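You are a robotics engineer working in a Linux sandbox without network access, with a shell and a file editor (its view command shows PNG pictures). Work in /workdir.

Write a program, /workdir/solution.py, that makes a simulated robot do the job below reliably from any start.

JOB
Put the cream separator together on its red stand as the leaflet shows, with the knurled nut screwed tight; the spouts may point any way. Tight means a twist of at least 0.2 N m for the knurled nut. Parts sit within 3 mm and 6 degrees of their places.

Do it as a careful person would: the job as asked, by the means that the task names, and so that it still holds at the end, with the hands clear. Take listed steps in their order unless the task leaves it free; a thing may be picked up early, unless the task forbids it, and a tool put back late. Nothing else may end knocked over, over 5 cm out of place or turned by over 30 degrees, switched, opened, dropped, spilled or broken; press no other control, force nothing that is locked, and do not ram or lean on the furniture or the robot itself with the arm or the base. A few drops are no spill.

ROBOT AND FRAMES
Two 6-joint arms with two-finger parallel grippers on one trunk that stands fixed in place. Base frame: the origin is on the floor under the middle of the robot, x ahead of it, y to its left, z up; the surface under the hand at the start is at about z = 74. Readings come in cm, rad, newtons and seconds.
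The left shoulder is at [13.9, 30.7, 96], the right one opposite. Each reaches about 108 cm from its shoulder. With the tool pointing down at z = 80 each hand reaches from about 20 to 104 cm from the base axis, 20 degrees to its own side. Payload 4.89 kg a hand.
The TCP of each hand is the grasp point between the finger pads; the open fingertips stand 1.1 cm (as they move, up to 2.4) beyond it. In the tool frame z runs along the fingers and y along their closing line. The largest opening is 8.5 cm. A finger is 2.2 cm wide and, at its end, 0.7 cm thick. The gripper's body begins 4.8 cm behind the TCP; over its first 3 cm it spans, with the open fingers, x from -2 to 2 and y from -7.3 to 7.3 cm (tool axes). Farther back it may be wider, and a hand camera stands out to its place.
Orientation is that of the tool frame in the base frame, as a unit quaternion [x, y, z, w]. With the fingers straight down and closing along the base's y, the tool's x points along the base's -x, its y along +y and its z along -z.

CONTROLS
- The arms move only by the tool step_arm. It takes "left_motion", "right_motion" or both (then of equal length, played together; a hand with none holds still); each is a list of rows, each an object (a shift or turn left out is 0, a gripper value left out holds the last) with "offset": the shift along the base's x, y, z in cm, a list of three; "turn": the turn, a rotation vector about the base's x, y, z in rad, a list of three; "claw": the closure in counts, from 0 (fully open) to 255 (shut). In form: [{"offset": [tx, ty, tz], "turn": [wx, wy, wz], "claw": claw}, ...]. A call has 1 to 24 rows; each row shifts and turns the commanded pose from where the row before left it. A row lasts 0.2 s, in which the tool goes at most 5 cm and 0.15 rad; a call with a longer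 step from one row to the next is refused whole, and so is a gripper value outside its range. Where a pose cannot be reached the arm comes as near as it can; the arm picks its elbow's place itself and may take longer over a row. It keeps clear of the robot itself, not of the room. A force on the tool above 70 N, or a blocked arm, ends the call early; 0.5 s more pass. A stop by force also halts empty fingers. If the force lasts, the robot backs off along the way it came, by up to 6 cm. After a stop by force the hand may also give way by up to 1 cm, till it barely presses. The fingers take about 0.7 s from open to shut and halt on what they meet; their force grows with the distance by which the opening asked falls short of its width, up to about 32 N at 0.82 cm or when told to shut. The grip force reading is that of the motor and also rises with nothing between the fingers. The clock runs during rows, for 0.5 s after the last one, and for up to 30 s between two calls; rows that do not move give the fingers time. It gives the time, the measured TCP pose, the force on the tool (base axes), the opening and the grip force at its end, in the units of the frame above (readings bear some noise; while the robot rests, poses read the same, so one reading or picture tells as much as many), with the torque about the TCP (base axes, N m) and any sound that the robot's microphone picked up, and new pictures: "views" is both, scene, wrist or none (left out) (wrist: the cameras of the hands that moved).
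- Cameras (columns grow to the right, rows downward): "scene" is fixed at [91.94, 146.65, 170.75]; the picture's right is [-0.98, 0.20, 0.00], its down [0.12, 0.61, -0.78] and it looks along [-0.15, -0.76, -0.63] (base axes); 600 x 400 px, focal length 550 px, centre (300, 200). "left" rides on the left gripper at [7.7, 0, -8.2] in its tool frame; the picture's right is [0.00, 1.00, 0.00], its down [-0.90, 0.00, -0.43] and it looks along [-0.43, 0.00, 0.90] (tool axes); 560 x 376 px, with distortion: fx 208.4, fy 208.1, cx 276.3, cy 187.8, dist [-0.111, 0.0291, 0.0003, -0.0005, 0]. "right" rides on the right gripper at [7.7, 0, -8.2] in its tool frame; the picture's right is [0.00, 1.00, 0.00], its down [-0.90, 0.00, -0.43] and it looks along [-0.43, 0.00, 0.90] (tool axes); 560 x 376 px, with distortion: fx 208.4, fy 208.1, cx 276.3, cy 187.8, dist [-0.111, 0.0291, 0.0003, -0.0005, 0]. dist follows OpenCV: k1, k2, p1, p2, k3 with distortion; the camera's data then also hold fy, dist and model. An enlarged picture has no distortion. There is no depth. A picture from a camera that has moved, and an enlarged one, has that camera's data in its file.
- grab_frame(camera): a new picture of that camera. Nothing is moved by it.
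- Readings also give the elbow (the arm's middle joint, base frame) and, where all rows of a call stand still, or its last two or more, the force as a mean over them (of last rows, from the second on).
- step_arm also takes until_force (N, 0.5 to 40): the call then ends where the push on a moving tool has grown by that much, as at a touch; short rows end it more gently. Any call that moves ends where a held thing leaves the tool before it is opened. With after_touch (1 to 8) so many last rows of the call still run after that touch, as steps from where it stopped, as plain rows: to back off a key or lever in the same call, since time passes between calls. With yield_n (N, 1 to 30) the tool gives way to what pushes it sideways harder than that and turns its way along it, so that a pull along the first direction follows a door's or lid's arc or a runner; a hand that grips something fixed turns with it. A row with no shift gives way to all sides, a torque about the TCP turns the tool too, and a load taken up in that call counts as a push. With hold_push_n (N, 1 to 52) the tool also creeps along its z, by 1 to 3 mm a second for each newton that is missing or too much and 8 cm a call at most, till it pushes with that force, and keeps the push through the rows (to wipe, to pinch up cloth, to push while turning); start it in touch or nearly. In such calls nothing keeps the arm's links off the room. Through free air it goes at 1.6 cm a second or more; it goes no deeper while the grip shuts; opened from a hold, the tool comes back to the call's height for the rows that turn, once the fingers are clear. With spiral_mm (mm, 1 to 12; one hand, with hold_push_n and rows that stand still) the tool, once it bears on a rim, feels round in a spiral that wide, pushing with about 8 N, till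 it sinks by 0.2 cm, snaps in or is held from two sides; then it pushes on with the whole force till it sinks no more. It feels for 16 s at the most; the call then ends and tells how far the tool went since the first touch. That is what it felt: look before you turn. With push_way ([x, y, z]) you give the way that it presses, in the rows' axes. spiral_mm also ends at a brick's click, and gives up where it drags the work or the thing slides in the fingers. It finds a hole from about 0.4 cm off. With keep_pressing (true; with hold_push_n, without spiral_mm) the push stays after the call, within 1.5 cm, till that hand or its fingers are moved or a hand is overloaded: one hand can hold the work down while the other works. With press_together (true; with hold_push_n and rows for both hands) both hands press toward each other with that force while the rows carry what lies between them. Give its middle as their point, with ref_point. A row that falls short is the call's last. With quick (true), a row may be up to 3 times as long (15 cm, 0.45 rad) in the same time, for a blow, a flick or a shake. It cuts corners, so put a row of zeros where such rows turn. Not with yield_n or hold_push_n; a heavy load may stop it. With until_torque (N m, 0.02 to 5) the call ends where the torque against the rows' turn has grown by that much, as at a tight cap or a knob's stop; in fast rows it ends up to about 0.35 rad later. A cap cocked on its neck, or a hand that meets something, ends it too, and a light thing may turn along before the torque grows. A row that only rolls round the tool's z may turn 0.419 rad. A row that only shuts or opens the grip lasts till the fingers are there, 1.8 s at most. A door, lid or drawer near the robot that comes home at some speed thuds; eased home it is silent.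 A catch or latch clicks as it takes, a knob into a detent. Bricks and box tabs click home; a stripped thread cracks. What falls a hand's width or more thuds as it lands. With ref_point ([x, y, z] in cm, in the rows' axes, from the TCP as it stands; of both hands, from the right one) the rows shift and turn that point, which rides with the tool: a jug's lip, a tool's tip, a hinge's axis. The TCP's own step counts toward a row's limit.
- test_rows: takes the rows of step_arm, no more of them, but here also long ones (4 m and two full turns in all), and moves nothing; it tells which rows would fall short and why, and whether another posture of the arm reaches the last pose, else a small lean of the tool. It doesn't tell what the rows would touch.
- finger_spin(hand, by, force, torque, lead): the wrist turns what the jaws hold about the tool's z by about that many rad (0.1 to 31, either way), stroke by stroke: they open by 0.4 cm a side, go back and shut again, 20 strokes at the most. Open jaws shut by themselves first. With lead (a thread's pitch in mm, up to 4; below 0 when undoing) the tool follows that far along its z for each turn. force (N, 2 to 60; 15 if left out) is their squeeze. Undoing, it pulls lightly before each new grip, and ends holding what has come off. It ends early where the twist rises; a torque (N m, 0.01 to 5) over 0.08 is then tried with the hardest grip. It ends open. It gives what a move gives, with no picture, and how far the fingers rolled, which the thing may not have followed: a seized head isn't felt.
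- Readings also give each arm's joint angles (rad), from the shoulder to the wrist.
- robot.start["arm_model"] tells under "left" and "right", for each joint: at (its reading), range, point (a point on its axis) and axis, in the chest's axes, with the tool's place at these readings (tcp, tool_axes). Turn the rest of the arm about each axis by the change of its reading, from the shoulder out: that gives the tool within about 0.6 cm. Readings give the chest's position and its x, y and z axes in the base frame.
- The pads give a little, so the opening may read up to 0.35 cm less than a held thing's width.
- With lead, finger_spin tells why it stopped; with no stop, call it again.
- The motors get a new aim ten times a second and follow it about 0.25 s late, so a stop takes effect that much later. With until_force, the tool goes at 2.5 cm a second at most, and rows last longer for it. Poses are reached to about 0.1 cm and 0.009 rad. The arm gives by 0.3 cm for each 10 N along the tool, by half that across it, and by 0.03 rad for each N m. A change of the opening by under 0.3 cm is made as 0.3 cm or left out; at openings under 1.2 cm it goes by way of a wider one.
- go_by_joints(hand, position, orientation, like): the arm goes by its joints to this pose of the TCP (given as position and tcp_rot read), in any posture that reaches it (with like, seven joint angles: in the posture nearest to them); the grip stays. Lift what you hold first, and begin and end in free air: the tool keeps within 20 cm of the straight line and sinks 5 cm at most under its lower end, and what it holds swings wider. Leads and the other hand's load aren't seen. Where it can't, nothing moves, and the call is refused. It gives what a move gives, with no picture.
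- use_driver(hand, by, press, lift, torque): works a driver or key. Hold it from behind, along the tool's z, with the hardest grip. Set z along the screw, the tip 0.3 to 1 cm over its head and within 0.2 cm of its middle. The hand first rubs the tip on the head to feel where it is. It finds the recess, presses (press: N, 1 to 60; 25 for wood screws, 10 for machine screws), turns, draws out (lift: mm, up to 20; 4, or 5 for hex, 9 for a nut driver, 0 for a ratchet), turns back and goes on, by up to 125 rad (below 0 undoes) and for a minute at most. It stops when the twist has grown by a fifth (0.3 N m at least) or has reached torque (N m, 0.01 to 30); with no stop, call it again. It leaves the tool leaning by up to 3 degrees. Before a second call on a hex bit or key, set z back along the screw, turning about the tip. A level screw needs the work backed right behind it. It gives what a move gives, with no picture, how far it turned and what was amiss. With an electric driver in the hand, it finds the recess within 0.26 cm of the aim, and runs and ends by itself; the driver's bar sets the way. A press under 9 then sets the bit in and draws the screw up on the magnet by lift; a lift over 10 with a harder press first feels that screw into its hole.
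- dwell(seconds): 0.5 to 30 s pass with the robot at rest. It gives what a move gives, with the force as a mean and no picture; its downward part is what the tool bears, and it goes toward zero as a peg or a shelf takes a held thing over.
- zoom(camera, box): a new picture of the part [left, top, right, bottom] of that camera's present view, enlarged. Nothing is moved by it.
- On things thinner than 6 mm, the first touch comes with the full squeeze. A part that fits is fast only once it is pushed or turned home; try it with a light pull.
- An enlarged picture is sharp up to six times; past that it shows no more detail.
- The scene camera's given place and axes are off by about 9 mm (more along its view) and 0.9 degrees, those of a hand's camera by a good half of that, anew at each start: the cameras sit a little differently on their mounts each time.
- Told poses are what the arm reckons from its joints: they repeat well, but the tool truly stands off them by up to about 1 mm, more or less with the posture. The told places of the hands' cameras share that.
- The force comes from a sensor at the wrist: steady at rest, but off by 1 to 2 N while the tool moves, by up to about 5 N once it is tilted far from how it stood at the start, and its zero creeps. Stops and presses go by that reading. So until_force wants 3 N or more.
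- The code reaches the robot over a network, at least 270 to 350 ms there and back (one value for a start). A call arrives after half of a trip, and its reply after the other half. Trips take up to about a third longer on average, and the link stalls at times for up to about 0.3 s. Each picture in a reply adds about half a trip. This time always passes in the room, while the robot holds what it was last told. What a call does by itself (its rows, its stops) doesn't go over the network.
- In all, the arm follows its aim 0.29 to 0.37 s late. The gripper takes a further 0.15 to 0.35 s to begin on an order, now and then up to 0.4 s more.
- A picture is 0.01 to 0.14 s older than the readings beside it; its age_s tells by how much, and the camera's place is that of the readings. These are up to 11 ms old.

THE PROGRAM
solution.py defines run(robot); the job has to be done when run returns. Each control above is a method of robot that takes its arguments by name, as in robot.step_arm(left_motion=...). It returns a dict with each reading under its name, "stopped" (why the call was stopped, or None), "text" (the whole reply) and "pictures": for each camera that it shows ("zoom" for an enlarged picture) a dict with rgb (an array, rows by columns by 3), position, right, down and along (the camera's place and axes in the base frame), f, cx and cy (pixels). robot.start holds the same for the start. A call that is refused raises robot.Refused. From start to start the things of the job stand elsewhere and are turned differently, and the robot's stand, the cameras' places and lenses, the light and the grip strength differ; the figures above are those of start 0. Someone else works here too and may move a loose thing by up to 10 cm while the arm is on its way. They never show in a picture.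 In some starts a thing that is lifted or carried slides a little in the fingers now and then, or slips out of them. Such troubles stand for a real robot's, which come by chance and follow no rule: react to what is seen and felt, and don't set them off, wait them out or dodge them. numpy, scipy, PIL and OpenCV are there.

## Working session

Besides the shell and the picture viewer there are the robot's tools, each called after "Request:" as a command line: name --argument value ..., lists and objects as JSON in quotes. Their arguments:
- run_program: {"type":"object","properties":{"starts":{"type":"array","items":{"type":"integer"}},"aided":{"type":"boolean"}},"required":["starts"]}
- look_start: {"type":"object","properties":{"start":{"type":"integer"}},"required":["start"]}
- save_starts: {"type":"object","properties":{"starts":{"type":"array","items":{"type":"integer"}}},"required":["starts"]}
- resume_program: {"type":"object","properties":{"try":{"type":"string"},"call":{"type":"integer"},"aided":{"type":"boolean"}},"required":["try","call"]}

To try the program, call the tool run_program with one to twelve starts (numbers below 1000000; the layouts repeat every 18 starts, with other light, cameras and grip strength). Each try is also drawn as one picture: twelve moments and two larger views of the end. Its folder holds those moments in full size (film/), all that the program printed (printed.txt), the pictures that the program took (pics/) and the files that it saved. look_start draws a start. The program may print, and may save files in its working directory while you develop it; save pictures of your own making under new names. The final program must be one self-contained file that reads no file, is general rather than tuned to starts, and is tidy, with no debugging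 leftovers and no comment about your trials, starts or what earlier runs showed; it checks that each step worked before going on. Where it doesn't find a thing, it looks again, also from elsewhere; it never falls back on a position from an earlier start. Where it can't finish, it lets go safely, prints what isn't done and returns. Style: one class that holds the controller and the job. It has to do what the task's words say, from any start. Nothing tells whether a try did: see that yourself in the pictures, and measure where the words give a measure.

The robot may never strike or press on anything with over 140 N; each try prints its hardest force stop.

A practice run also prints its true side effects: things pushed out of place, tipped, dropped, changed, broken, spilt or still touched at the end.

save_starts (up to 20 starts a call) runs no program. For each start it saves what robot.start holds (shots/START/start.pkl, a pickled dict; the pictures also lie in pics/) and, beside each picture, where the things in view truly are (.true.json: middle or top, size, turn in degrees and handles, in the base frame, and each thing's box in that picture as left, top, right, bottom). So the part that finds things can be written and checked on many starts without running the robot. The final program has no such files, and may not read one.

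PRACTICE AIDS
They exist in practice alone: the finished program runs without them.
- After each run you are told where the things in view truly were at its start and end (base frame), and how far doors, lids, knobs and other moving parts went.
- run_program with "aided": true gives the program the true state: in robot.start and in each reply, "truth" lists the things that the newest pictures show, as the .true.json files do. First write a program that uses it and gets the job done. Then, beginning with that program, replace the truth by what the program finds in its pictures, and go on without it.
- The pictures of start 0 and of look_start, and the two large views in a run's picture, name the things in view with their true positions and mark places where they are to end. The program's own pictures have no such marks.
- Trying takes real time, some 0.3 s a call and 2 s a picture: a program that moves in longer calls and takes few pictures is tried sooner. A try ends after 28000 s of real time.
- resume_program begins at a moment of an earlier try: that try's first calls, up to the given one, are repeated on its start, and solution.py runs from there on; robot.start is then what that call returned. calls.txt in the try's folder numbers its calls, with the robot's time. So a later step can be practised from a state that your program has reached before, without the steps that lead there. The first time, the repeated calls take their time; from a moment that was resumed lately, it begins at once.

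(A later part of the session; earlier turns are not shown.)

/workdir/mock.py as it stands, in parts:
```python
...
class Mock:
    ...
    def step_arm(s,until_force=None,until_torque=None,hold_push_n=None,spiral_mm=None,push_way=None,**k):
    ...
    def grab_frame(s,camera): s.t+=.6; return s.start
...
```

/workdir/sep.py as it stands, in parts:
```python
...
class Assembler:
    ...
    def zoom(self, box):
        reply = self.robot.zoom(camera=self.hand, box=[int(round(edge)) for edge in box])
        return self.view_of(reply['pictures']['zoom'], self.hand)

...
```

```bash
cd /workdir; for n in 9 11 14; do grep -h "PROBE\|inspect" runs/023_start$n/log.txt | sed 's/^ *[0-9]* *[0-9]* *//; s/PROBE //; s/yaw.*//; s/hit //; s/  */ /g' | cut -c1-175; done
```

```text
skim milk 0 0 False left 0.16 F [0.02 0.22 0.1 ] T [-0.04 -0.01] off [-0. -0.05 0.18] tilt [0.2 1. ] gap 0.68 [69.57 32.8 ] [81.9, 89.6] tilt 2 
skim milk 0.2 0 False left 0.15 F [-0.98 0.14 0.6 ] T [0.06 0.02] off [ 0.15 -0.07 0.19] tilt [0.1 0.6] gap 0.65 [69.57 33. ] [82.1, 89.6] tilt 1 
skim milk -0.2 0 False left 0.19 F [0.57 0.35 0.9 ] T [ 0.09 -0.08] off [-0.13 -0.05 0.18] tilt [-0.5 0.6] gap 0.68 [69.67 32.7 ] [82.0, 89.5] tilt 1 
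inspect skim milk spout True miss [-0.01 0.1 -0.03]
cream spo 0 0 False left 0.14 F [-0.55 -0.34 0. ] T [ 0.03 -0.07] off [-0. -0.04 0.13] tilt [ 0.6 -0.6] gap 0.77 [69.5 32.94] [88.7, 92.0] tilt 0 
cream spo 0.1 0 False left 0.06 F [-0.26 -0.44 0.8 ] T [0.09 0.02] off [ 0.08 -0.02 0.14] tilt [0.9 0.3] gap 0.77 [69.5 33.04] [88.7, 92.1] tilt 1 
cream spo -0.1 0 False left 0.03 F [-0.5 0.39 0.2 ] T [-0.04 -0.05] off [-0.06 -0.05 0.04] tilt [ 0.3 -0.4] gap 0.77 [69.6 32.94] [88.6, 92.0] tilt 0 
cream spo 0.2 0 False left 0.05 F [0.1 0.28 0.4 ] T [-0.02 0.1 ] off [ 0.14 -0.08 0.16] tilt [ 1.2 -0.2] gap 0.77 [69.5 33.14] [88.6, 92.2] tilt 1 
cream spo -0.2 0 False left 0.19 F [-0.28 0.1 0.1 ] T [-0.04 -0.03] off [-0.1 -0.03 0.18] tilt [ 0.1 -0.6] gap 0.77 [69.6 32.84] [88.7, 92.2] tilt 1 
cream spo 0 0.2 False left 0.13 F [-0.43 -0.91 0.9 ] T [-0.05 0.03] off [0.01 0.12 0.16] tilt [0.3 0.8] gap 0.77 [69.44 32.91] [88.6, 92.3] tilt 1 
cream spo 0 -0.2 False left 0.17 F [-0.16 -0.15 -0.2 ] T [ 0.07 -0.02] off [ 0.06 -0.16 0.14] tilt [ 0.5 -0.6] gap 0.77 [69.74 33.01] [88.7, 92.1] tilt 0 
cream spo 0.3 0 False left 0.14 F [-1.67 0.38 1. ] T [-0.07 0.08] off [ 0.17 -0.05 0.26] tilt [1.2 0.5] gap 0.77 [69.5 33.14] [88.8, 92.3] tilt 1 
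cream spo -0.3 0 False left 0.10 F [ 2.11 -0.33 1.7 ] T [-0.04 -0.1 ] off [-0.29 -0.05 0.04] tilt [-1.1 0.4] gap 0.77 [69.7 32.64] [88.4, 92.3] tilt 2 
inspect cream spout True miss [-0.02 0.03 -0.11]
float cha 0 0 False left 0.17 F [-0.23 -0.89 -0.3 ] T [ 0.11 -0.05] off [ 0.04 -0.01 0.15] tilt [-0. -0.4] gap 0.59 [69.5 33. ] [91.3, 96.0] tilt 0 
float cha 0.1 0 False left 0.19 F [-0. -0.1 0.7] T [0.05 0.03] off [ 0.14 -0.11 0.17] tilt [0.2 0.1] gap 0.59 [69.6 33.1] [91.3, 96.1] tilt 1 
float cha -0.1 0 False left 0.19 F [-0.11 -0.4 0.5 ] T [ 0.03 -0. ] off [-0.13 -0.11 0.16] tilt [0.4 0.1] gap 0.59 [69.6 32.9] [91.3, 96.2] tilt 1 
float cha 0.2 0 False left 0.15 F [-0.19 0.31 0.7 ] T [-0.05 0.06] off [ 0.15 -0.01 0.21] tilt [0.3 0.5] gap 0.59 [69.5 33.2] [91.2, 96.2] tilt 1 
float cha -0.2 0 False left 0.16 F [-0.01 -0.3 0.2 ] T [ 0.04 -0.02] off [-0.22 0.02 0.15] tilt [0.3 0.1] gap 0.59 [69.5 32.8] [91.2, 96.1] tilt 1 
float cha 0 0.2 False left 0.13 F [-0.12 -0.8 0.7 ] T [-0.06 0.05] off [-0.05 0.14 0.14] tilt [0.3 0.2] gap 0.59 [69.3 32.9] [91.2, 96.1] tilt 1 
float cha 0 -0.2 False left 0.12 F [ 0.69 -0.42 0.5 ] T [0.05 0.08] off [-0.04 -0.28 0.15] tilt [-0. 0.4] gap 0.59 [69.7 33. ] [91.2, 96.1] tilt 1 
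float cha 0.3 0 False left 0.17 F [-0.11 -0.3 0.1 ] T [0. 0.05] off [0.23 0.02 0.25] tilt [0.7 0. ] gap 0.59 [69.5 33.2] [91.3, 96.2] tilt 1 
float cha -0.3 0 False left 0.16 F [ 0.19 -0.51 0.5 ] T [0.06 0.04] off [-0.27 -0.05 0.08] tilt [-0.3 0. ] gap 0.59 [69.5 32.7] [91.2, 96.1] tilt 1 
inspect float chamber True miss [-0.02 0.09 -0.14]
milk tank 0 0 False left 0.20 F [ 0.09 -0.3 0.2 ] T [-0.01 0.09] off [-0.05 0.01 0.18] tilt [ 0.1 -0.1] gap 0.32 [69.7 33. ] [95.3, 103.3] tilt 0 
milk tank 0.1 0 False left 0.17 F [-0.13 -0.8 1.2 ] T [0.04 0.11] off [0.12 0.08 0.18] tilt [ 0.3 -0. ] gap 0.32 [69.7 32.8] [95.3, 103.3] tilt 0 
milk tank -0.1 0 False left 0.17 F [ 0.09 -0.3 0.7 ] T [ 0.05 -0.03] off [-0.15 -0.03 0.16] tilt [ 0.1 -0. ] gap 0.32 [69.6 33.1] [95.3, 103.3] tilt 0 
milk tank 0.2 0 False left 0.13 F [-0.11 -0.2 0.6 ] T [0.06 0.05] off [ 0.21 -0. 0.17] tilt [ 0.1 -0. ] gap 0.32 [69.7 32.7] [95.3, 103.3] tilt 0 
milk tank -0.2 0 False left 0.11 F [-0.11 -0.3 0.3 ] T [ 0.04 -0.08] off [-0.17 0.04 0.06] tilt [0.1 0.1] gap 0.32 [69.7 33.1] [95.2, 103.2] tilt 0 
milk tank 0 0.2 False left 0.10 F [ 0.48 -0.62 0.4 ] T [-0.04 0.11] off [0. 0.13 0.13] tilt [0. 0.2] gap 0.32 [69.8 32.9] [95.2, 103.3] tilt 0 
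milk tank 0 -0.2 False left 0.08 F [ 0.3 -0.11 -0.1 ] T [0.04 0.07] off [-0.05 -0.24 0.08] tilt [-0.1 0.1] gap 0.32 [69.4 33. ] [95.2, 103.3] tilt 0 
milk tank 0.3 0 False left 0.19 F [0. 0.1 1.3] T [-0.08 0.15] off [0.28 0.05 0.2 ] tilt [ 0.4 -0.4] gap 0.32 [69.7 32.6] [95.3, 103.3] tilt 0 
milk tank -0.3 0 True left 0.65 F [0.21 0.29 0.7 ] T [-0.05 0.02] off [-0.24 0.01 0.57] tilt [-0.1 0.1] gap 0.32 [69.7 33.2] [95.7, 103.8] tilt 0 
inspect milk tank True miss [-0.07 -0.08 -0.1 ]
skim milk 0 0 False left 0.23 F [-0.06 0.67 0.1 ] T [-0.05 -0.02] off [ 0.05 -0.09 0.3 ] tilt [0.4 1. ] gap 0.78 [69.56 32.87] [82.2, 89.8] tilt 2 
skim milk 0.2 0 False left 0.18 F [0.1 0.41 0.8 ] T [0.03 0.02] off [ 0.23 -0.01 0.21] tilt [-0.1 0.5] gap 0.78 [69.46 32.97] [82.2, 89.6] tilt 1 
skim milk -0.2 0 False left 0.20 F [ 1.13 -0.12 1. ] T [ 0.04 -0.05] off [-0.08 -0.06 0.22] tilt [-0. 0.3] gap 0.78 [69.76 32.87] [82.3, 89.5] tilt 0 
inspect skim milk spout True miss [-0. 0.06 -0.13]
cream spo 0 0 False left 0.13 F [-0.03 -0.1 0.3 ] T [0. 0.] off [-0.05 -0.04 0.13] tilt [ 0.7 -0.3] gap 0.7 [69.65 32.85] [88.7, 92.0] tilt 0 
cream spo 0.1 0 False left 0.08 F [-0.24 0.27 0.5 ] T [-0.07 -0.02] off [0.12 0.01 0.14] tilt [ 1.5 -0.5] gap 0.7 [69.65 33.05] [88.5, 92.2] tilt 1 
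cream spo -0.1 0 False left 0.16 F [ 0.24 -0.27 0.3 ] T [0.06 0.07] off [-0.11 -0.03 0.13] tilt [ 0.2 -0.5] gap 0.7 [69.75 32.75] [88.7, 92.0] tilt 0 
cream spo 0.2 0 False left 0.12 F [-0.19 0.46 1.1 ] T [-0.06 0.11] off [0.14 0. 0.17] tilt [ 1.1 -0.2] gap 0.7 [69.65 33.05] [88.7, 92.1] tilt 1 
cream spo -0.2 0 False left 0.14 F [0.46 0.19 0.6 ] T [-0.03 0.07] off [-0.2 -0.03 0.15] tilt [-0.2 -0.2] gap 0.7 [69.75 32.65] [88.6, 92.2] tilt 1 
cream spo 0 0.2 False left 0.10 F [-0.45 -0.91 0.8 ] T [0.07 0.02] off [-0.01 0.15 0.1 ] tilt [0.5 0.3] gap 0.7 [69.45 32.85] [88.6, 92.1] tilt 1 
cream spo 0 -0.2 False left 0.14 F [-0.04 0.22 0.9 ] T [0.22 0.04] off [-0.03 -0.12 0.17] tilt [ 0.5 -0. ] gap 0.7 [69.72 32.88] [88.7, 92.1] tilt 0 
cream spo 0.3 0 False left 0.17 F [-0.99 0.16 0.8 ] T [-0.03 0.04] off [ 0.13 -0.03 0.22] tilt [ 1.1 -0.4] gap 0.7 [69.65 33.05] [88.7, 92.2] tilt 0 
cream spo -0.3 0 False left 0.18 F [1.93 0.62 2.7 ] T [-0.08 0.03] off [-0.22 0.02 0.06] tilt [-0.8 0. ] gap 0.7 [69.75 32.65] [88.4, 92.2] tilt 2 
inspect cream spout True miss [ 0.03 -0.05 -0.11]
float cha 0 0 False left 0.12 F [-0.17 -0.48 -0.4 ] T [ 0.07 -0. ] off [ 0. -0.04 0.12] tilt [0.2 0.1] gap 0.78 [69.6 32.9] [91.3, 96.0] tilt 0 
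float cha 0.1 0 False left 0.18 F [-0.21 0.24 1. ] T [-0.05 0.07] off [0.12 0.04 0.2 ] tilt [ 0.1 -0.1] gap 0.78 [69.5 33. ] [91.3, 96.1] tilt 0 
float cha -0.1 0 False left 0.07 F [-0.36 -0.02 0.8 ] T [-0.01 -0.05] off [-0.03 -0.06 0.14] tilt [-0.5 0.4] gap 0.78 [69.7 32.9] [91.2, 96.1] tilt 1 
float cha 0.2 0 False left 0.09 F [ 0.19 -0.46 1.1 ] T [-0.01 0.17] off [0.1 0.03 0.06] tilt [0.5 0.2] gap 0.78 [69.5 33. ] [91.2, 96.0] tilt 0 
float cha -0.2 0 False left 0.14 F [ 0.4 -0.12 0.2 ] T [0.01 0.05] off [-0.12 -0.03 0.14] tilt [-0.6 -0.5] gap 0.78 [69.7 32.8] [91.2, 96.1] tilt 1 
float cha 0 0.2 False left 0.07 F [ 0.26 -0.74 -0.1 ] T [-0.07 0.08] off [-0.01 0.16 0.13] tilt [ 0.4 -0.2] gap 0.78 [69.4 32.8] [91.2, 96.0] tilt 0 
float cha 0 -0.2 False left 0.19 F [-0.02 -0.22 0.5 ] T [0.08 0.01] off [ 0.03 -0.24 0.2 ] tilt [ 0.2 -0.2] gap 0.78 [69.8 33.1] [91.3, 96.2] tilt 1 
float cha 0.3 0 False left 0.16 F [-1.49 -0.16 1.4 ] T [-0.03 0.12] off [0.29 0.02 0.23] tilt [0.5 0.5] gap 0.78 [69.4 33.1] [91.4, 96.2] tilt 0 
float cha -0.3 0 False left 0.13 F [-0.15 -0.26 0.5 ] T [ 0.04 -0.08] off [-0.22 0.06 0.11] tilt [-0.7 -0.3] gap 0.78 [69.7 32.6] [91.2, 96.0] tilt 1 
inspect float chamber True miss [-0.01 0.05 -0.11]
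milk tank 0 0 False left 0.08 F [-0.69 -0.15 0.6 ] T [ 0.01 -0.16] off [-0.09 0.01 0.12] tilt [ 0.7 -0.3] gap 0.52 [69.6 32.9] [95.1, 103.4] tilt 1 
milk tank 0.1 0 False left 0.19 F [ 0.37 -0.35 0.7 ] T [0.08 0.02] off [ 0.12 -0.03 0.17] tilt [ 0. -0.] gap 0.52 [69.6 33. ] [95.2, 103.4] tilt 1 
milk tank -0.1 0 False left 0.19 F [0.25 0.2 0.4 ] T [-0.01 0.06] off [-0.1 -0.07 0.23] tilt [-0.1 0.1] gap 0.52 [69.7 32.9] [95.2, 103.5] tilt 1 
milk tank 0.2 0 False left 0.14 F [-0.1 -0.53 0.3 ] T [0.16 0.19] off [ 0.17 -0.01 0.19] tilt [ 0. -0.2] gap 0.52 [69.5 33.1] [95.3, 103.4] tilt 1 
milk tank -0.2 0 False left 0.11 F [-0.22 0.02 0.8 ] T [ 0.02 -0.07] off [-0.19 0.01 0.04] tilt [0. 0.1] gap 0.52 [69.7 32.8] [95.1, 103.3] tilt 1 
milk tank 0 0.2 False left 0.13 F [-0.07 1. -0.3 ] T [-0.16 0.02] off [0.07 0.23 0.16] tilt [-0. -0.5] gap 0.52 [69.4 32.9] [95.2, 103.4] tilt 1 
milk tank 0 -0.2 False left 0.15 F [ 0.45 -0.41 0.5 ] T [0.06 0.06] off [ 0. -0.26 0.18] tilt [-0.1 0. ] gap 0.52 [69.8 33.1] [95.2, 103.4] tilt 1 
milk tank 0.3 0 False left 0.18 F [-0.48 0.55 0.5 ] T [-0.02 0.14] off [ 0.24 -0.04 0.18] tilt [0.5 0.1] gap 0.52 [69.5 33.2] [95.1, 103.5] tilt 1 
milk tank -0.3 0 False left 0.10 F [0.1 0.53 1. ] T [-0.07 -0.03] off [-0.21 0.01 0.06] tilt [-0.2 -0.1] gap 0.52 [69.7 32.8] [95.1, 103.3] tilt 1 
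inspect milk tank True miss [ 0.06 0.11 -0.06]
skim milk 0 0 False left 0.22 F [1. 0.36 1.7 ] T [ 0.13 -0.03] off [-0.07 0.05 0.2 ] tilt [0.9 0.8] gap 0.65 [69.57 32.8 ] [81.8, 89.8] tilt 3 
skim milk 0.2 0 False left 0.16 F [-0.17 0.32 0.3 ] T [0.04 0.03] off [ 0.14 -0.15 0.24] tilt [0.6 1.1] gap 0.65 [69.57 33.1 ] [81.9, 89.8] tilt 2 
skim milk -0.2 0 False left 0.12 F [-0.63 -0.11 0.2 ] T [ 0.02 -0.08] off [-0.12 0.05 0.07] tilt [-0.4 -0.1] gap 0.65 [69.67 32.8 ] [82.0, 89.5] tilt 1 
inspect skim milk spout True miss [ 0. 0.07 -0.05]
cream spo 0 0 False left 0.13 F [-0.22 -0.05 0. ] T [ 0. -0.02] off [-0.06 -0.05 0.13] tilt [ 0.9 -0.1] gap 0.76 [69.69 32.9 ] [88.6, 92.1] tilt 1 
cream spo 0.1 0 False left 0.12 F [-0.13 -0.9 0.7 ] T [ 0.13 -0. ] off [ 0.06 -0.02 0.13] tilt [ 0.3 -0.2] gap 0.76 [69.59 33. ] [88.7, 92.1] tilt 0 
cream spo -0.1 0 False left 0.09 F [-0.68 -0.24 0.1 ] T [ 0.04 -0.08] off [-0.12 -0.01 0.14] tilt [ 0.3 -0.1] gap 0.76 [69.69 32.8 ] [88.7, 92.1] tilt 0 
cream spo 0.2 0 False left 0.13 F [-0.58 0.15 0.8 ] T [-0.04 0.06] off [0.2 0.01 0.25] tilt [1. 0.3] gap 0.76 [69.49 33.1 ] [88.7, 92.2] tilt 1 
cream spo -0.2 0 False left 0.08 F [-0.19 0.05 0.1 ] T [-0.02 -0.07] off [-0.14 0. 0.04] tilt [-0. -0.2] gap 0.76 [69.59 32.8 ] [88.6, 92.0] tilt 0 
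cream spo 0 0.2 False left 0.10 F [-0.1 0.02 0.6 ] T [-0.06 0.01] off [-0.05 0.19 0.1 ] tilt [0.4 0.3] gap 0.76 [69.39 32.8 ] [88.6, 92.1] tilt 1 
cream spo 0 -0.2 False left 0.16 F [-0.46 -0.19 0.7 ] T [ 0.1 -0.05] off [-0.04 -0.12 0.14] tilt [0.5 0.1] gap 0.79 [69.69 32.9 ] [88.7, 92.1] tilt 0 
cream spo 0.3 0 False left 0.07 F [-0.73 -0.02 -0.1 ] T [-0.01 -0.01] off [0.18 0.01 0.16] tilt [ 1.5 -0. ] gap 0.79 [69.59 33.1 ] [88.6, 92.2] tilt 1 
cream spo -0.3 0 False left 0.12 F [-0.27 -0.24 0.3 ] T [ 0.01 -0.05] off [-0.3 0.03 0.11] tilt [-0.2 -0.3] gap 0.79 [69.59 32.6 ] [88.6, 92.1] tilt 1 
inspect cream spout True miss [ 0.06 -0.07 -0.1 ]
float cha 0 0 False left 0.06 F [-0.24 -0.56 0.7 ] T [ 0.07 -0.04] off [0.01 0.01 0.09] tilt [-0.1 -0. ] gap 0.76 [69.6 32.8] [91.2, 96.0] tilt 0 
float cha 0.1 0 False left 0.12 F [-0.12 0.34 0.2 ] T [-0.04 -0.04] off [0.12 0.03 0.1 ] tilt [ 0.4 -0.5] gap 0.76 [69.6 32.7] [91.2, 96.1] tilt 1 
float cha -0.1 0 False left 0.15 F [0.27 0.24 0.6 ] T [-0.03 0.02] off [-0.2 0.03 0.16] tilt [0.1 0. ] gap 0.76 [69.5 33. ] [91.3, 96.1] tilt 0 
float cha 0.2 0 False left 0.07 F [0.46 0.61 0.6 ] T [-0.09 0.06] off [ 0.15 -0.05 0.07] tilt [ 0.2 -0. ] gap 0.76 [69.5 32.6] [91.2, 96.0] tilt 0 
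float cha -0.2 0 False left 0.10 F [ 0.36 -0.19 0. ] T [0.02 0.04] off [-0.25 -0.01 0.14] tilt [ 0.1 -0.2] gap 0.76 [69.5 33. ] [91.3, 96.0] tilt 0 
float cha 0 0.2 False left 0.10 F [ 0.29 -0.48 0.7 ] T [0.03 0.07] off [-0.07 0.24 0.09] tilt [ 0.1 -0.2] gap 0.76 [69.8 32.9] [91.2, 96.0] tilt 0 
float cha 0 -0.2 False left 0.21 F [-0.66 0.68 0.6 ] T [-0.02 -0.07] off [-0.06 -0.2 0.22] tilt [ 0.1 -0.3] gap 0.76 [69.3 32.8] [91.4, 96.1] tilt 0 
float cha 0.3 0 False left 0.15 F [-0.49 0.12 0.8 ] T [0.02 0.04] off [0.24 0.07 0.17] tilt [0.4 0.2] gap 0.76 [69.7 32.6] [91.3, 96.1] tilt 1 
float cha -0.3 0 False left 0.15 F [ 0.03 -0.32 0.3 ] T [0.03 0. ] off [-0.22 0.05 0.09] tilt [-0.6 -0. ] gap 0.76 [69.5 33.1] [91.2, 96.1] tilt 0 
inspect float chamber True miss [-0. -0.04 -0.13]
milk tank 0 0 False left 0.13 F [ 0.21 0.19 -0.1 ] T [-0.02 0.04] off [ 0.08 -0.02 0.19] tilt [ 0.2 -0.4] gap 0.32 [69.5 32.8] [95.3, 103.3] tilt 0 
milk tank 0.1 0 False left 0.07 F [0.13 0.49 1.1 ] T [-0.09 0.01] off [0.12 0.01 0.09] tilt [0. 0.] gap 0.32 [69.6 32.8] [95.2, 103.2] tilt 0 
milk tank -0.1 0 False left 0.10 F [0.31 0.08 0.1 ] T [-0.05 0.01] off [-0.08 -0.02 0.12] tilt [ 0. -0.] gap 0.32 [69.6 33. ] [95.2, 103.2] tilt 0 
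milk tank 0.2 0 False left 0.13 F [-0.41 -0.07 0.8 ] T [0. 0.03] off [0.21 0.03 0.17] tilt [ 0.2 -0. ] gap 0.32 [69.6 32.7] [95.3, 103.3] tilt 0 
milk tank -0.2 0 False left 0.17 F [-1.23 -0.42 0.3 ] T [ 0.06 -0.18] off [-0.14 0. 0.09] tilt [-0.3 -0. ] gap 0.32 [69.6 33.1] [95.2, 103.3] tilt 1 
milk tank 0 0.2 False left 0.14 F [ 0.09 -0.21 -0.5 ] T [-0.02 0.07] off [0.02 0.2 0.16] tilt [ 0.2 -0.1] gap 0.32 [69.8 32.9] [95.3, 103.3] tilt 0 
milk tank 0 -0.2 False left 0.14 F [-1. 0.07 0.6 ] T [ 0.07 -0.13] off [-0.01 -0.27 0.1 ] tilt [-0.1 0.3] gap 0.32 [69.3 32.9] [95.2, 103.3] tilt 0 
milk tank 0.3 0 False left 0.11 F [-0.01 -0.1 0.3 ] T [-0.02 0.04] off [0.28 0.02 0.13] tilt [ 0.2 -0.3] gap 0.32 [69.6 32.6] [95.2, 103.3] tilt 0 
milk tank -0.3 0 True left 0.60 F [-0.37 0.53 1. ] T [-0.1 -0.03] off [-0.3 -0.01 0.61] tilt [0.1 0.1] gap 0.32 [69.6 33.2] [95.8, 103.7] tilt 0 
inspect milk tank True miss [ 0.01 -0.06 -0.13]
```

```bash
cd /workdir; sed -n 60,72p runs/022_start9/calls.txt | cut -c1-260; cat > solution.py <<'E'
import numpy as np
def run(robot):
    def show(tag, r):
        T = [(t['name'][:5], t['centre'], t['foot_top_z'], t['tilt'], t['yaw']) for t in r.get('truth', []) if 'spout' in t['name']]
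        print(tag, r.get('left_position'), r.get('left_finger_gap'), r.get('left_wrist_force'), T)
    show('start', robot.grab_frame(camera='left'))
    show('open', robot.step_arm(left_motion=[{'claw': 189}], views='wrist'))
    show('idle', robot.step_arm(left_motion=[{}], views='wrist'))
    show('up', robot.step_arm(left_motion=[{'offset': [0, 0, 2.5]}] * 2, views='wrist'))
E
```

```text
60 119.9 s step_arm
61 123.0 s step_arm
62 124.6 s step_arm
63 126.0 s step_arm
64 132.8 s step_arm
65 134.2 s step_arm
66 134.6 s zoom
67 135.9 s step_arm
68 139.6 s step_arm
69 142.0 s step_arm
70 142.3 s zoom
71 144.6 s step_arm
72 144.9 s zoom
```

Request:
resume_program --try "022_start9" --call 68 --aided true

```text
start 9: the program ran to its end; ended at 145 s after 4 calls; force stops 0; side effects: none; picture: runs/024_start9/film.png
truly, at the start (base frame, cm): bowl bottom middle [53.8, 35.5, 78.6], turned -150.0 degrees; rubber ring middle [56.3, 5.5, 76.1], turned -132.0 degrees; skimming disc middle [41.3, 23.8, 77.5], turned -124.0 degrees; skimming disc middle [36.5, 16.8, 77.5], turned -124.0 degrees; skimming disc middle [31.7, 9.8, 77.5], turned -124.0 degrees; skimming disc middle [48.3, 19.0, 77.5], turned -124.0 degrees; skimming disc middle [43.5, 12.0, 77.5], turned -124.0 degrees; necked disc middle [38.7, 5.0, 78.2], turned -124.0 degrees; bowl hood middle [64.4, 21.4, 77.6], turned -156.0 degrees; skim milk spout middle [110.2, 41.7, 77.5], turned -104.0 degrees; cream spout middle [85.1, 46.6, 75.6], turned 46.0 degrees; float chamber middle [72.2, 54.1, 76.3], turned -132.0 degrees; float middle [62.8, 42.4, 75.4], turned -111.0 degrees; milk tank middle [91.4, 67.2, 77.9], turned -131.0 degrees; tap plug middle [49.0, -3.2, 79.5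], turned -155.0 degrees; knurled nut middle [52.7, -15.1, 74.6], turned -169.0 degrees
truly, at the end (base frame, cm): bowl bottom middle [53.8, 35.5, 78.6], turned -150.0 degrees; rubber ring middle [56.3, 5.5, 76.1], turned -132.0 degrees; skimming disc middle [41.3, 23.8, 77.5], turned -124.0 degrees; skimming disc middle [36.5, 16.8, 77.5], turned -124.0 degrees; skimming disc middle [31.7, 9.8, 77.5], turned -124.0 degrees; skimming disc middle [48.3, 19.0, 77.5], turned -124.0 degrees; skimming disc middle [43.5, 12.0, 77.5], turned -124.0 degrees; necked disc middle [38.7, 5.0, 78.2], turned -124.0 degrees; bowl hood middle [64.4, 21.4, 77.6], turned -156.0 degrees; skim milk spout middle [69.3, 29.6, 85.7], turned -103.0 degrees; cream spout middle [72.5, 32.1, 90.2], turned -4.0 degrees; float chamber middle [72.2, 54.1, 76.3], turned -132.0 degrees; float middle [62.8, 42.4, 75.4], turned -111.0 degrees; milk tank middle [91.4, 67.2, 77.9], turned -131.0 degrees; tap plug middle [49.0, -3.2, 79.5], turned -155.0 degrees; knurled nut middle [52.7, -15.1, 74.6], turned -169.0 degrees
start None None None [('skim ', [69.0, 30.0, 85.6], [82.1, 89.2], 0, -103.0), ('cream', [72.1, 32.7, 90.2], [88.5, 91.9], 0, -4.0)]
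open [72.24, 28.46, 92.76] 2.19 [0.2, 0.7, 0.2] [('skim ', [69.3, 29.6, 85.7], [81.4, 89.9], 4, -103.0), ('cream', [72.5, 32.1, 90.2], [87.9, 92.4], 4, -4.0)]
idle [72.24, 28.46, 92.76] 2.19 [0.6, 0.8, -0.1] [('skim ', [69.3, 29.6, 85.7], [81.4, 89.9], 4, -103.0), ('cream', [72.5, 32.1, 90.2], [87.9, 92.4], 4, -4.0)]
up [72.21, 28.46, 97.79] 2.19 [0.3, 0.1, 0.0] [('skim ', [69.3, 29.6, 85.7], [81.4, 89.9], 4, -103.0), ('cream', [72.5, 32.1, 90.2], [87.9, 92.4], 4, -4.0)]
```

```bash
cd /workdir && cat > solution.py <<'E'
import numpy as np
def run(robot):
    def show(tag, r):
        T = [(t['name'][:5], t['centre'], t['foot_top_z'], t['tilt']) for t in r.get('truth', []) if 'spout' in t['name']]
        print(tag, r.get('left_position'), r.get('left_finger_gap'), r.get('left_grip_force'), r.get('left_wrist_force'), T)
    robot.zoom(camera='left', box=[200, 180, 360, 290])
    for gap in (.95, 1.3, 1.7, 2.2):
        show(gap, robot.step_arm(left_motion=[{'claw': int(round(255 * (1 - gap / 8.5)))}], views='wrist'))
        robot.zoom(camera='left', box=[200, 180, 360, 290])
    show('up', robot.step_arm(left_motion=[{'offset': [0, 0, 2.5]}] * 2, views='wrist'))
E
```

```text
(no output)
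```

Request:
resume_program --try "022_start9" --call 68 --aided true

```text
start 9: the program ran to its end; ended at 151 s after 10 calls; force stops 0; side effects: none; picture: runs/025_start9/film.png
truly, at the start (base frame, cm): bowl bottom middle [53.8, 35.5, 78.6], turned -150.0 degrees; rubber ring middle [56.3, 5.5, 76.1], turned -132.0 degrees; skimming disc middle [41.3, 23.8, 77.5], turned -124.0 degrees; skimming disc middle [36.5, 16.8, 77.5], turned -124.0 degrees; skimming disc middle [31.7, 9.8, 77.5], turned -124.0 degrees; skimming disc middle [48.3, 19.0, 77.5], turned -124.0 degrees; skimming disc middle [43.5, 12.0, 77.5], turned -124.0 degrees; necked disc middle [38.7, 5.0, 78.2], turned -124.0 degrees; bowl hood middle [64.4, 21.4, 77.6], turned -156.0 degrees; skim milk spout middle [110.2, 41.7, 77.5], turned -104.0 degrees; cream spout middle [85.1, 46.6, 75.6], turned 46.0 degrees; float chamber middle [72.2, 54.1, 76.3], turned -132.0 degrees; float middle [62.8, 42.4, 75.4], turned -111.0 degrees; milk tank middle [91.4, 67.2, 77.9], turned -131.0 degrees; tap plug middle [49.0, -3.2, 79.5], turned -155.0 degrees; knurled nut middle [52.7, -15.1, 74.6], turned -169.0 degrees
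truly, at the end (base frame, cm): bowl bottom middle [53.8, 35.5, 78.6], turned -150.0 degrees; rubber ring middle [56.3, 5.5, 76.1], turned -132.0 degrees; skimming disc middle [41.3, 23.8, 77.5], turned -124.0 degrees; skimming disc middle [36.5, 16.8, 77.5], turned -124.0 degrees; skimming disc middle [31.7, 9.8, 77.5], turned -124.0 degrees; skimming disc middle [48.3, 19.0, 77.5], turned -124.0 degrees; skimming disc middle [43.5, 12.0, 77.5], turned -124.0 degrees; necked disc middle [38.7, 5.0, 78.2], turned -124.0 degrees; bowl hood middle [64.4, 21.4, 77.6], turned -156.0 degrees; skim milk spout middle [69.0, 30.0, 85.6], turned -103.0 degrees; cream spout middle [72.1, 32.7, 90.1], turned -3.0 degrees; float chamber middle [72.2, 54.1, 76.3], turned -132.0 degrees; float middle [62.8, 42.4, 75.4], turned -111.0 degrees; milk tank middle [91.4, 67.2, 77.9], turned -131.0 degrees; tap plug middle [49.0, -3.2, 79.5], turned -155.0 degrees; knurled nut middle [52.7, -15.1, 74.6], turned -169.0 degrees
0.95 [72.24, 28.46, 92.76] 1.0 0.0 [0.2, 0.7, 0.2] [('skim ', [69.0, 30.0, 85.6], [82.1, 89.2], 0), ('cream', [72.1, 32.7, 90.1], [88.5, 91.8], 0)]
1.3 [72.24, 28.46, 92.76] 1.28 0.1 [0.4, 0.8, 0.2] [('skim ', [69.0, 30.0, 85.6], [82.1, 89.2], 0), ('cream', [72.1, 32.7, 90.1], [88.5, 91.8], 0)]
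1.7 [72.24, 28.46, 92.76] 1.68 0.2 [0.3, 0.7, 0.0] [('skim ', [69.0, 30.0, 85.6], [82.1, 89.2], 0), ('cream', [72.1, 32.7, 90.1], [88.5, 91.8], 0)]
2.2 [72.24, 28.46, 92.76] 2.19 0.0 [0.3, 0.6, -0.2] [('skim ', [69.0, 30.0, 85.6], [82.1, 89.2], 0), ('cream', [72.1, 32.7, 90.1], [88.5, 91.8], 0)]
up [72.2, 28.46, 97.76] 2.19 0.0 [-0.2, 0.4, -0.9] [('skim ', [69.0, 30.0, 85.6], [82.1, 89.2], 0), ('cream', [72.1, 32.7, 90.1], [88.5, 91.8], 0)]
```

```bash
cd /workdir && cat > solution.py <<'E'
import numpy as np
def run(robot):
    def show(tag, r):
        T = [(t['name'][:5], t['centre'], t['foot_top_z'], t['tilt']) for t in r.get('truth', []) if 'spout' in t['name']]
        print(tag, r.get('left_position'), r.get('left_finger_gap'), r.get('left_grip_force'), r.get('left_wrist_force'), T)
    robot.zoom(camera='left', box=[200, 180, 360, 290])
    show(2.2, robot.step_arm(left_motion=[{'claw': 189}], views='wrist'))
E
```

```text
(no output)
```

Request:
resume_program --try "022_start9" --call 68 --aided true

```text
start 9: the program ran to its end; ended at 142 s after 2 calls; force stops 0; side effects: none; picture: runs/026_start9/film.png
truly, at the start (base frame, cm): bowl bottom middle [53.8, 35.5, 78.6], turned -150.0 degrees; rubber ring middle [56.3, 5.5, 76.1], turned -132.0 degrees; skimming disc middle [41.3, 23.8, 77.5], turned -124.0 degrees; skimming disc middle [36.5, 16.8, 77.5], turned -124.0 degrees; skimming disc middle [31.7, 9.8, 77.5], turned -124.0 degrees; skimming disc middle [48.3, 19.0, 77.5], turned -124.0 degrees; skimming disc middle [43.5, 12.0, 77.5], turned -124.0 degrees; necked disc middle [38.7, 5.0, 78.2], turned -124.0 degrees; bowl hood middle [64.4, 21.4, 77.6], turned -156.0 degrees; skim milk spout middle [110.2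, 41.7, 77.5], turned -104.0 degrees; cream spout middle [85.1, 46.6, 75.6], turned 46.0 degrees; float chamber middle [72.2, 54.1, 76.3], turned -132.0 degrees; float middle [62.8, 42.4, 75.4], turned -111.0 degrees; milk tank middle [91.4, 67.2, 77.9], turned -131.0 degrees; tap plug middle [49.0, -3.2, 79.5], turned -155.0 degrees; knurled nut middle [52.7, -15.1, 74.6], turned -169.0 degrees
truly, at the end (base frame, cm): bowl bottom middle [53.8, 35.5, 78.6], turned -150.0 degrees; rubber ring middle [56.3, 5.5, 76.1], turned -132.0 degrees; skimming disc middle [41.3, 23.8, 77.5], turned -124.0 degrees; skimming disc middle [36.5, 16.8, 77.5], turned -124.0 degrees; skimming disc middle [31.7, 9.8, 77.5], turned -124.0 degrees; skimming disc middle [48.3, 19.0, 77.5], turned -124.0 degrees; skimming disc middle [43.5, 12.0, 77.5], turned -124.0 degrees; necked disc middle [38.7, 5.0, 78.2], turned -124.0 degrees; bowl hood middle [64.4, 21.4, 77.6], turned -156.0 degrees; skim milk spout middle [69.3, 29.6, 85.7], turned -103.0 degrees; cream spout middle [72.5, 32.1, 90.2], turned -4.0 degrees; float chamber middle [72.2, 54.1, 76.3], turned -132.0 degrees; float middle [62.8, 42.4, 75.4], turned -111.0 degrees; milk tank middle [91.4, 67.2, 77.9], turned -131.0 degrees; tap plug middle [49.0, -3.2, 79.5], turned -155.0 degrees; knurled nut middle [52.7, -15.1, 74.6], turned -169.0 degrees
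2.2 [72.24, 28.46, 92.76] 2.19 0.0 [0.4, 0.7, -0.1] [('skim ', [69.3, 29.6, 85.7], [81.4, 89.9], 4), ('cream', [72.5, 32.1, 90.2], [87.9, 92.4], 4)]
```

```bash
cd /workdir && cat > solution.py <<'E'
import numpy as np
def run(robot):
    def show(tag, r):
        T = [(t['name'][:5], t['centre'], t['foot_top_z'], t['tilt']) for t in r.get('truth', []) if 'spout' in t['name']]
        print(tag, r.get('time_s'), r.get('left_position'), r.get('left_finger_gap'), r.get('left_grip_force'), r.get('left_wrist_force'), T)
    show(2.2, robot.step_arm(left_motion=[{'claw': 223}, {}, {'claw': 189}, {}] + [{'offset': [0, 0, 2.5]}] * 2, views='wrist'))
E
```

```text
(no output)
```

Request:
resume_program --try "022_start9" --call 68 --aided true

```text
start 9: the program ran to its end; ended at 143 s after 1 calls; force stops 0; side effects: none; picture: runs/027_start9/film.png
truly, at the start (base frame, cm): bowl bottom middle [53.8, 35.5, 78.6], turned -150.0 degrees; rubber ring middle [56.3, 5.5, 76.1], turned -132.0 degrees; skimming disc middle [41.3, 23.8, 77.5], turned -124.0 degrees; skimming disc middle [36.5, 16.8, 77.5], turned -124.0 degrees; skimming disc middle [31.7, 9.8, 77.5], turned -124.0 degrees; skimming disc middle [48.3, 19.0, 77.5], turned -124.0 degrees; skimming disc middle [43.5, 12.0, 77.5], turned -124.0 degrees; necked disc middle [38.7, 5.0, 78.2], turned -124.0 degrees; bowl hood middle [64.4, 21.4, 77.6], turned -156.0 degrees; skim milk spout middle [110.2, 41.7, 77.5], turned -104.0 degrees; cream spout middle [85.1, 46.6, 75.6], turned 46.0 degrees; float chamber middle [72.2, 54.1, 76.3], turned -132.0 degrees; float middle [62.8, 42.4, 75.4], turned -111.0 degrees; milk tank middle [91.4, 67.2, 77.9], turned -131.0 degrees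; tap plug middle [49.0, -3.2, 79.5], turned -155.0 degrees; knurled nut middle [52.7, -15.1, 74.6], turned -169.0 degrees
truly, at the end (base frame, cm): bowl bottom middle [53.8, 35.5, 78.6], turned -150.0 degrees; rubber ring middle [56.3, 5.5, 76.1], turned -132.0 degrees; skimming disc middle [41.3, 23.8, 77.5], turned -124.0 degrees; skimming disc middle [36.5, 16.8, 77.5], turned -124.0 degrees; skimming disc middle [31.7, 9.8, 77.5], turned -124.0 degrees; skimming disc middle [48.3, 19.0, 77.5], turned -124.0 degrees; skimming disc middle [43.5, 12.0, 77.5], turned -124.0 degrees; necked disc middle [38.7, 5.0, 78.2], turned -124.0 degrees; bowl hood middle [64.4, 21.4, 77.6], turned -156.0 degrees; skim milk spout middle [69.0, 30.0, 85.6], turned -103.0 degrees; cream spout middle [72.1, 32.7, 90.1], turned -4.0 degrees; float chamber middle [72.2, 54.1, 76.3], turned -132.0 degrees; float middle [62.8, 42.4, 75.4], turned -111.0 degrees; milk tank middle [91.4, 67.2, 77.9], turned -131.0 degrees; tap plug middle [49.0, -3.2, 79.5], turned -155.0 degrees; knurled nut middle [52.7, -15.1, 74.6], turned -169.0 degrees
2.2 142.6 [72.21, 28.45, 97.78] 2.19 0.0 [-0.2, 0.3, 0.0] [('skim ', [69.0, 30.0, 85.6], [82.1, 89.2], 0), ('cream', [72.1, 32.7, 90.1], [88.5, 91.8], 0)]
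```

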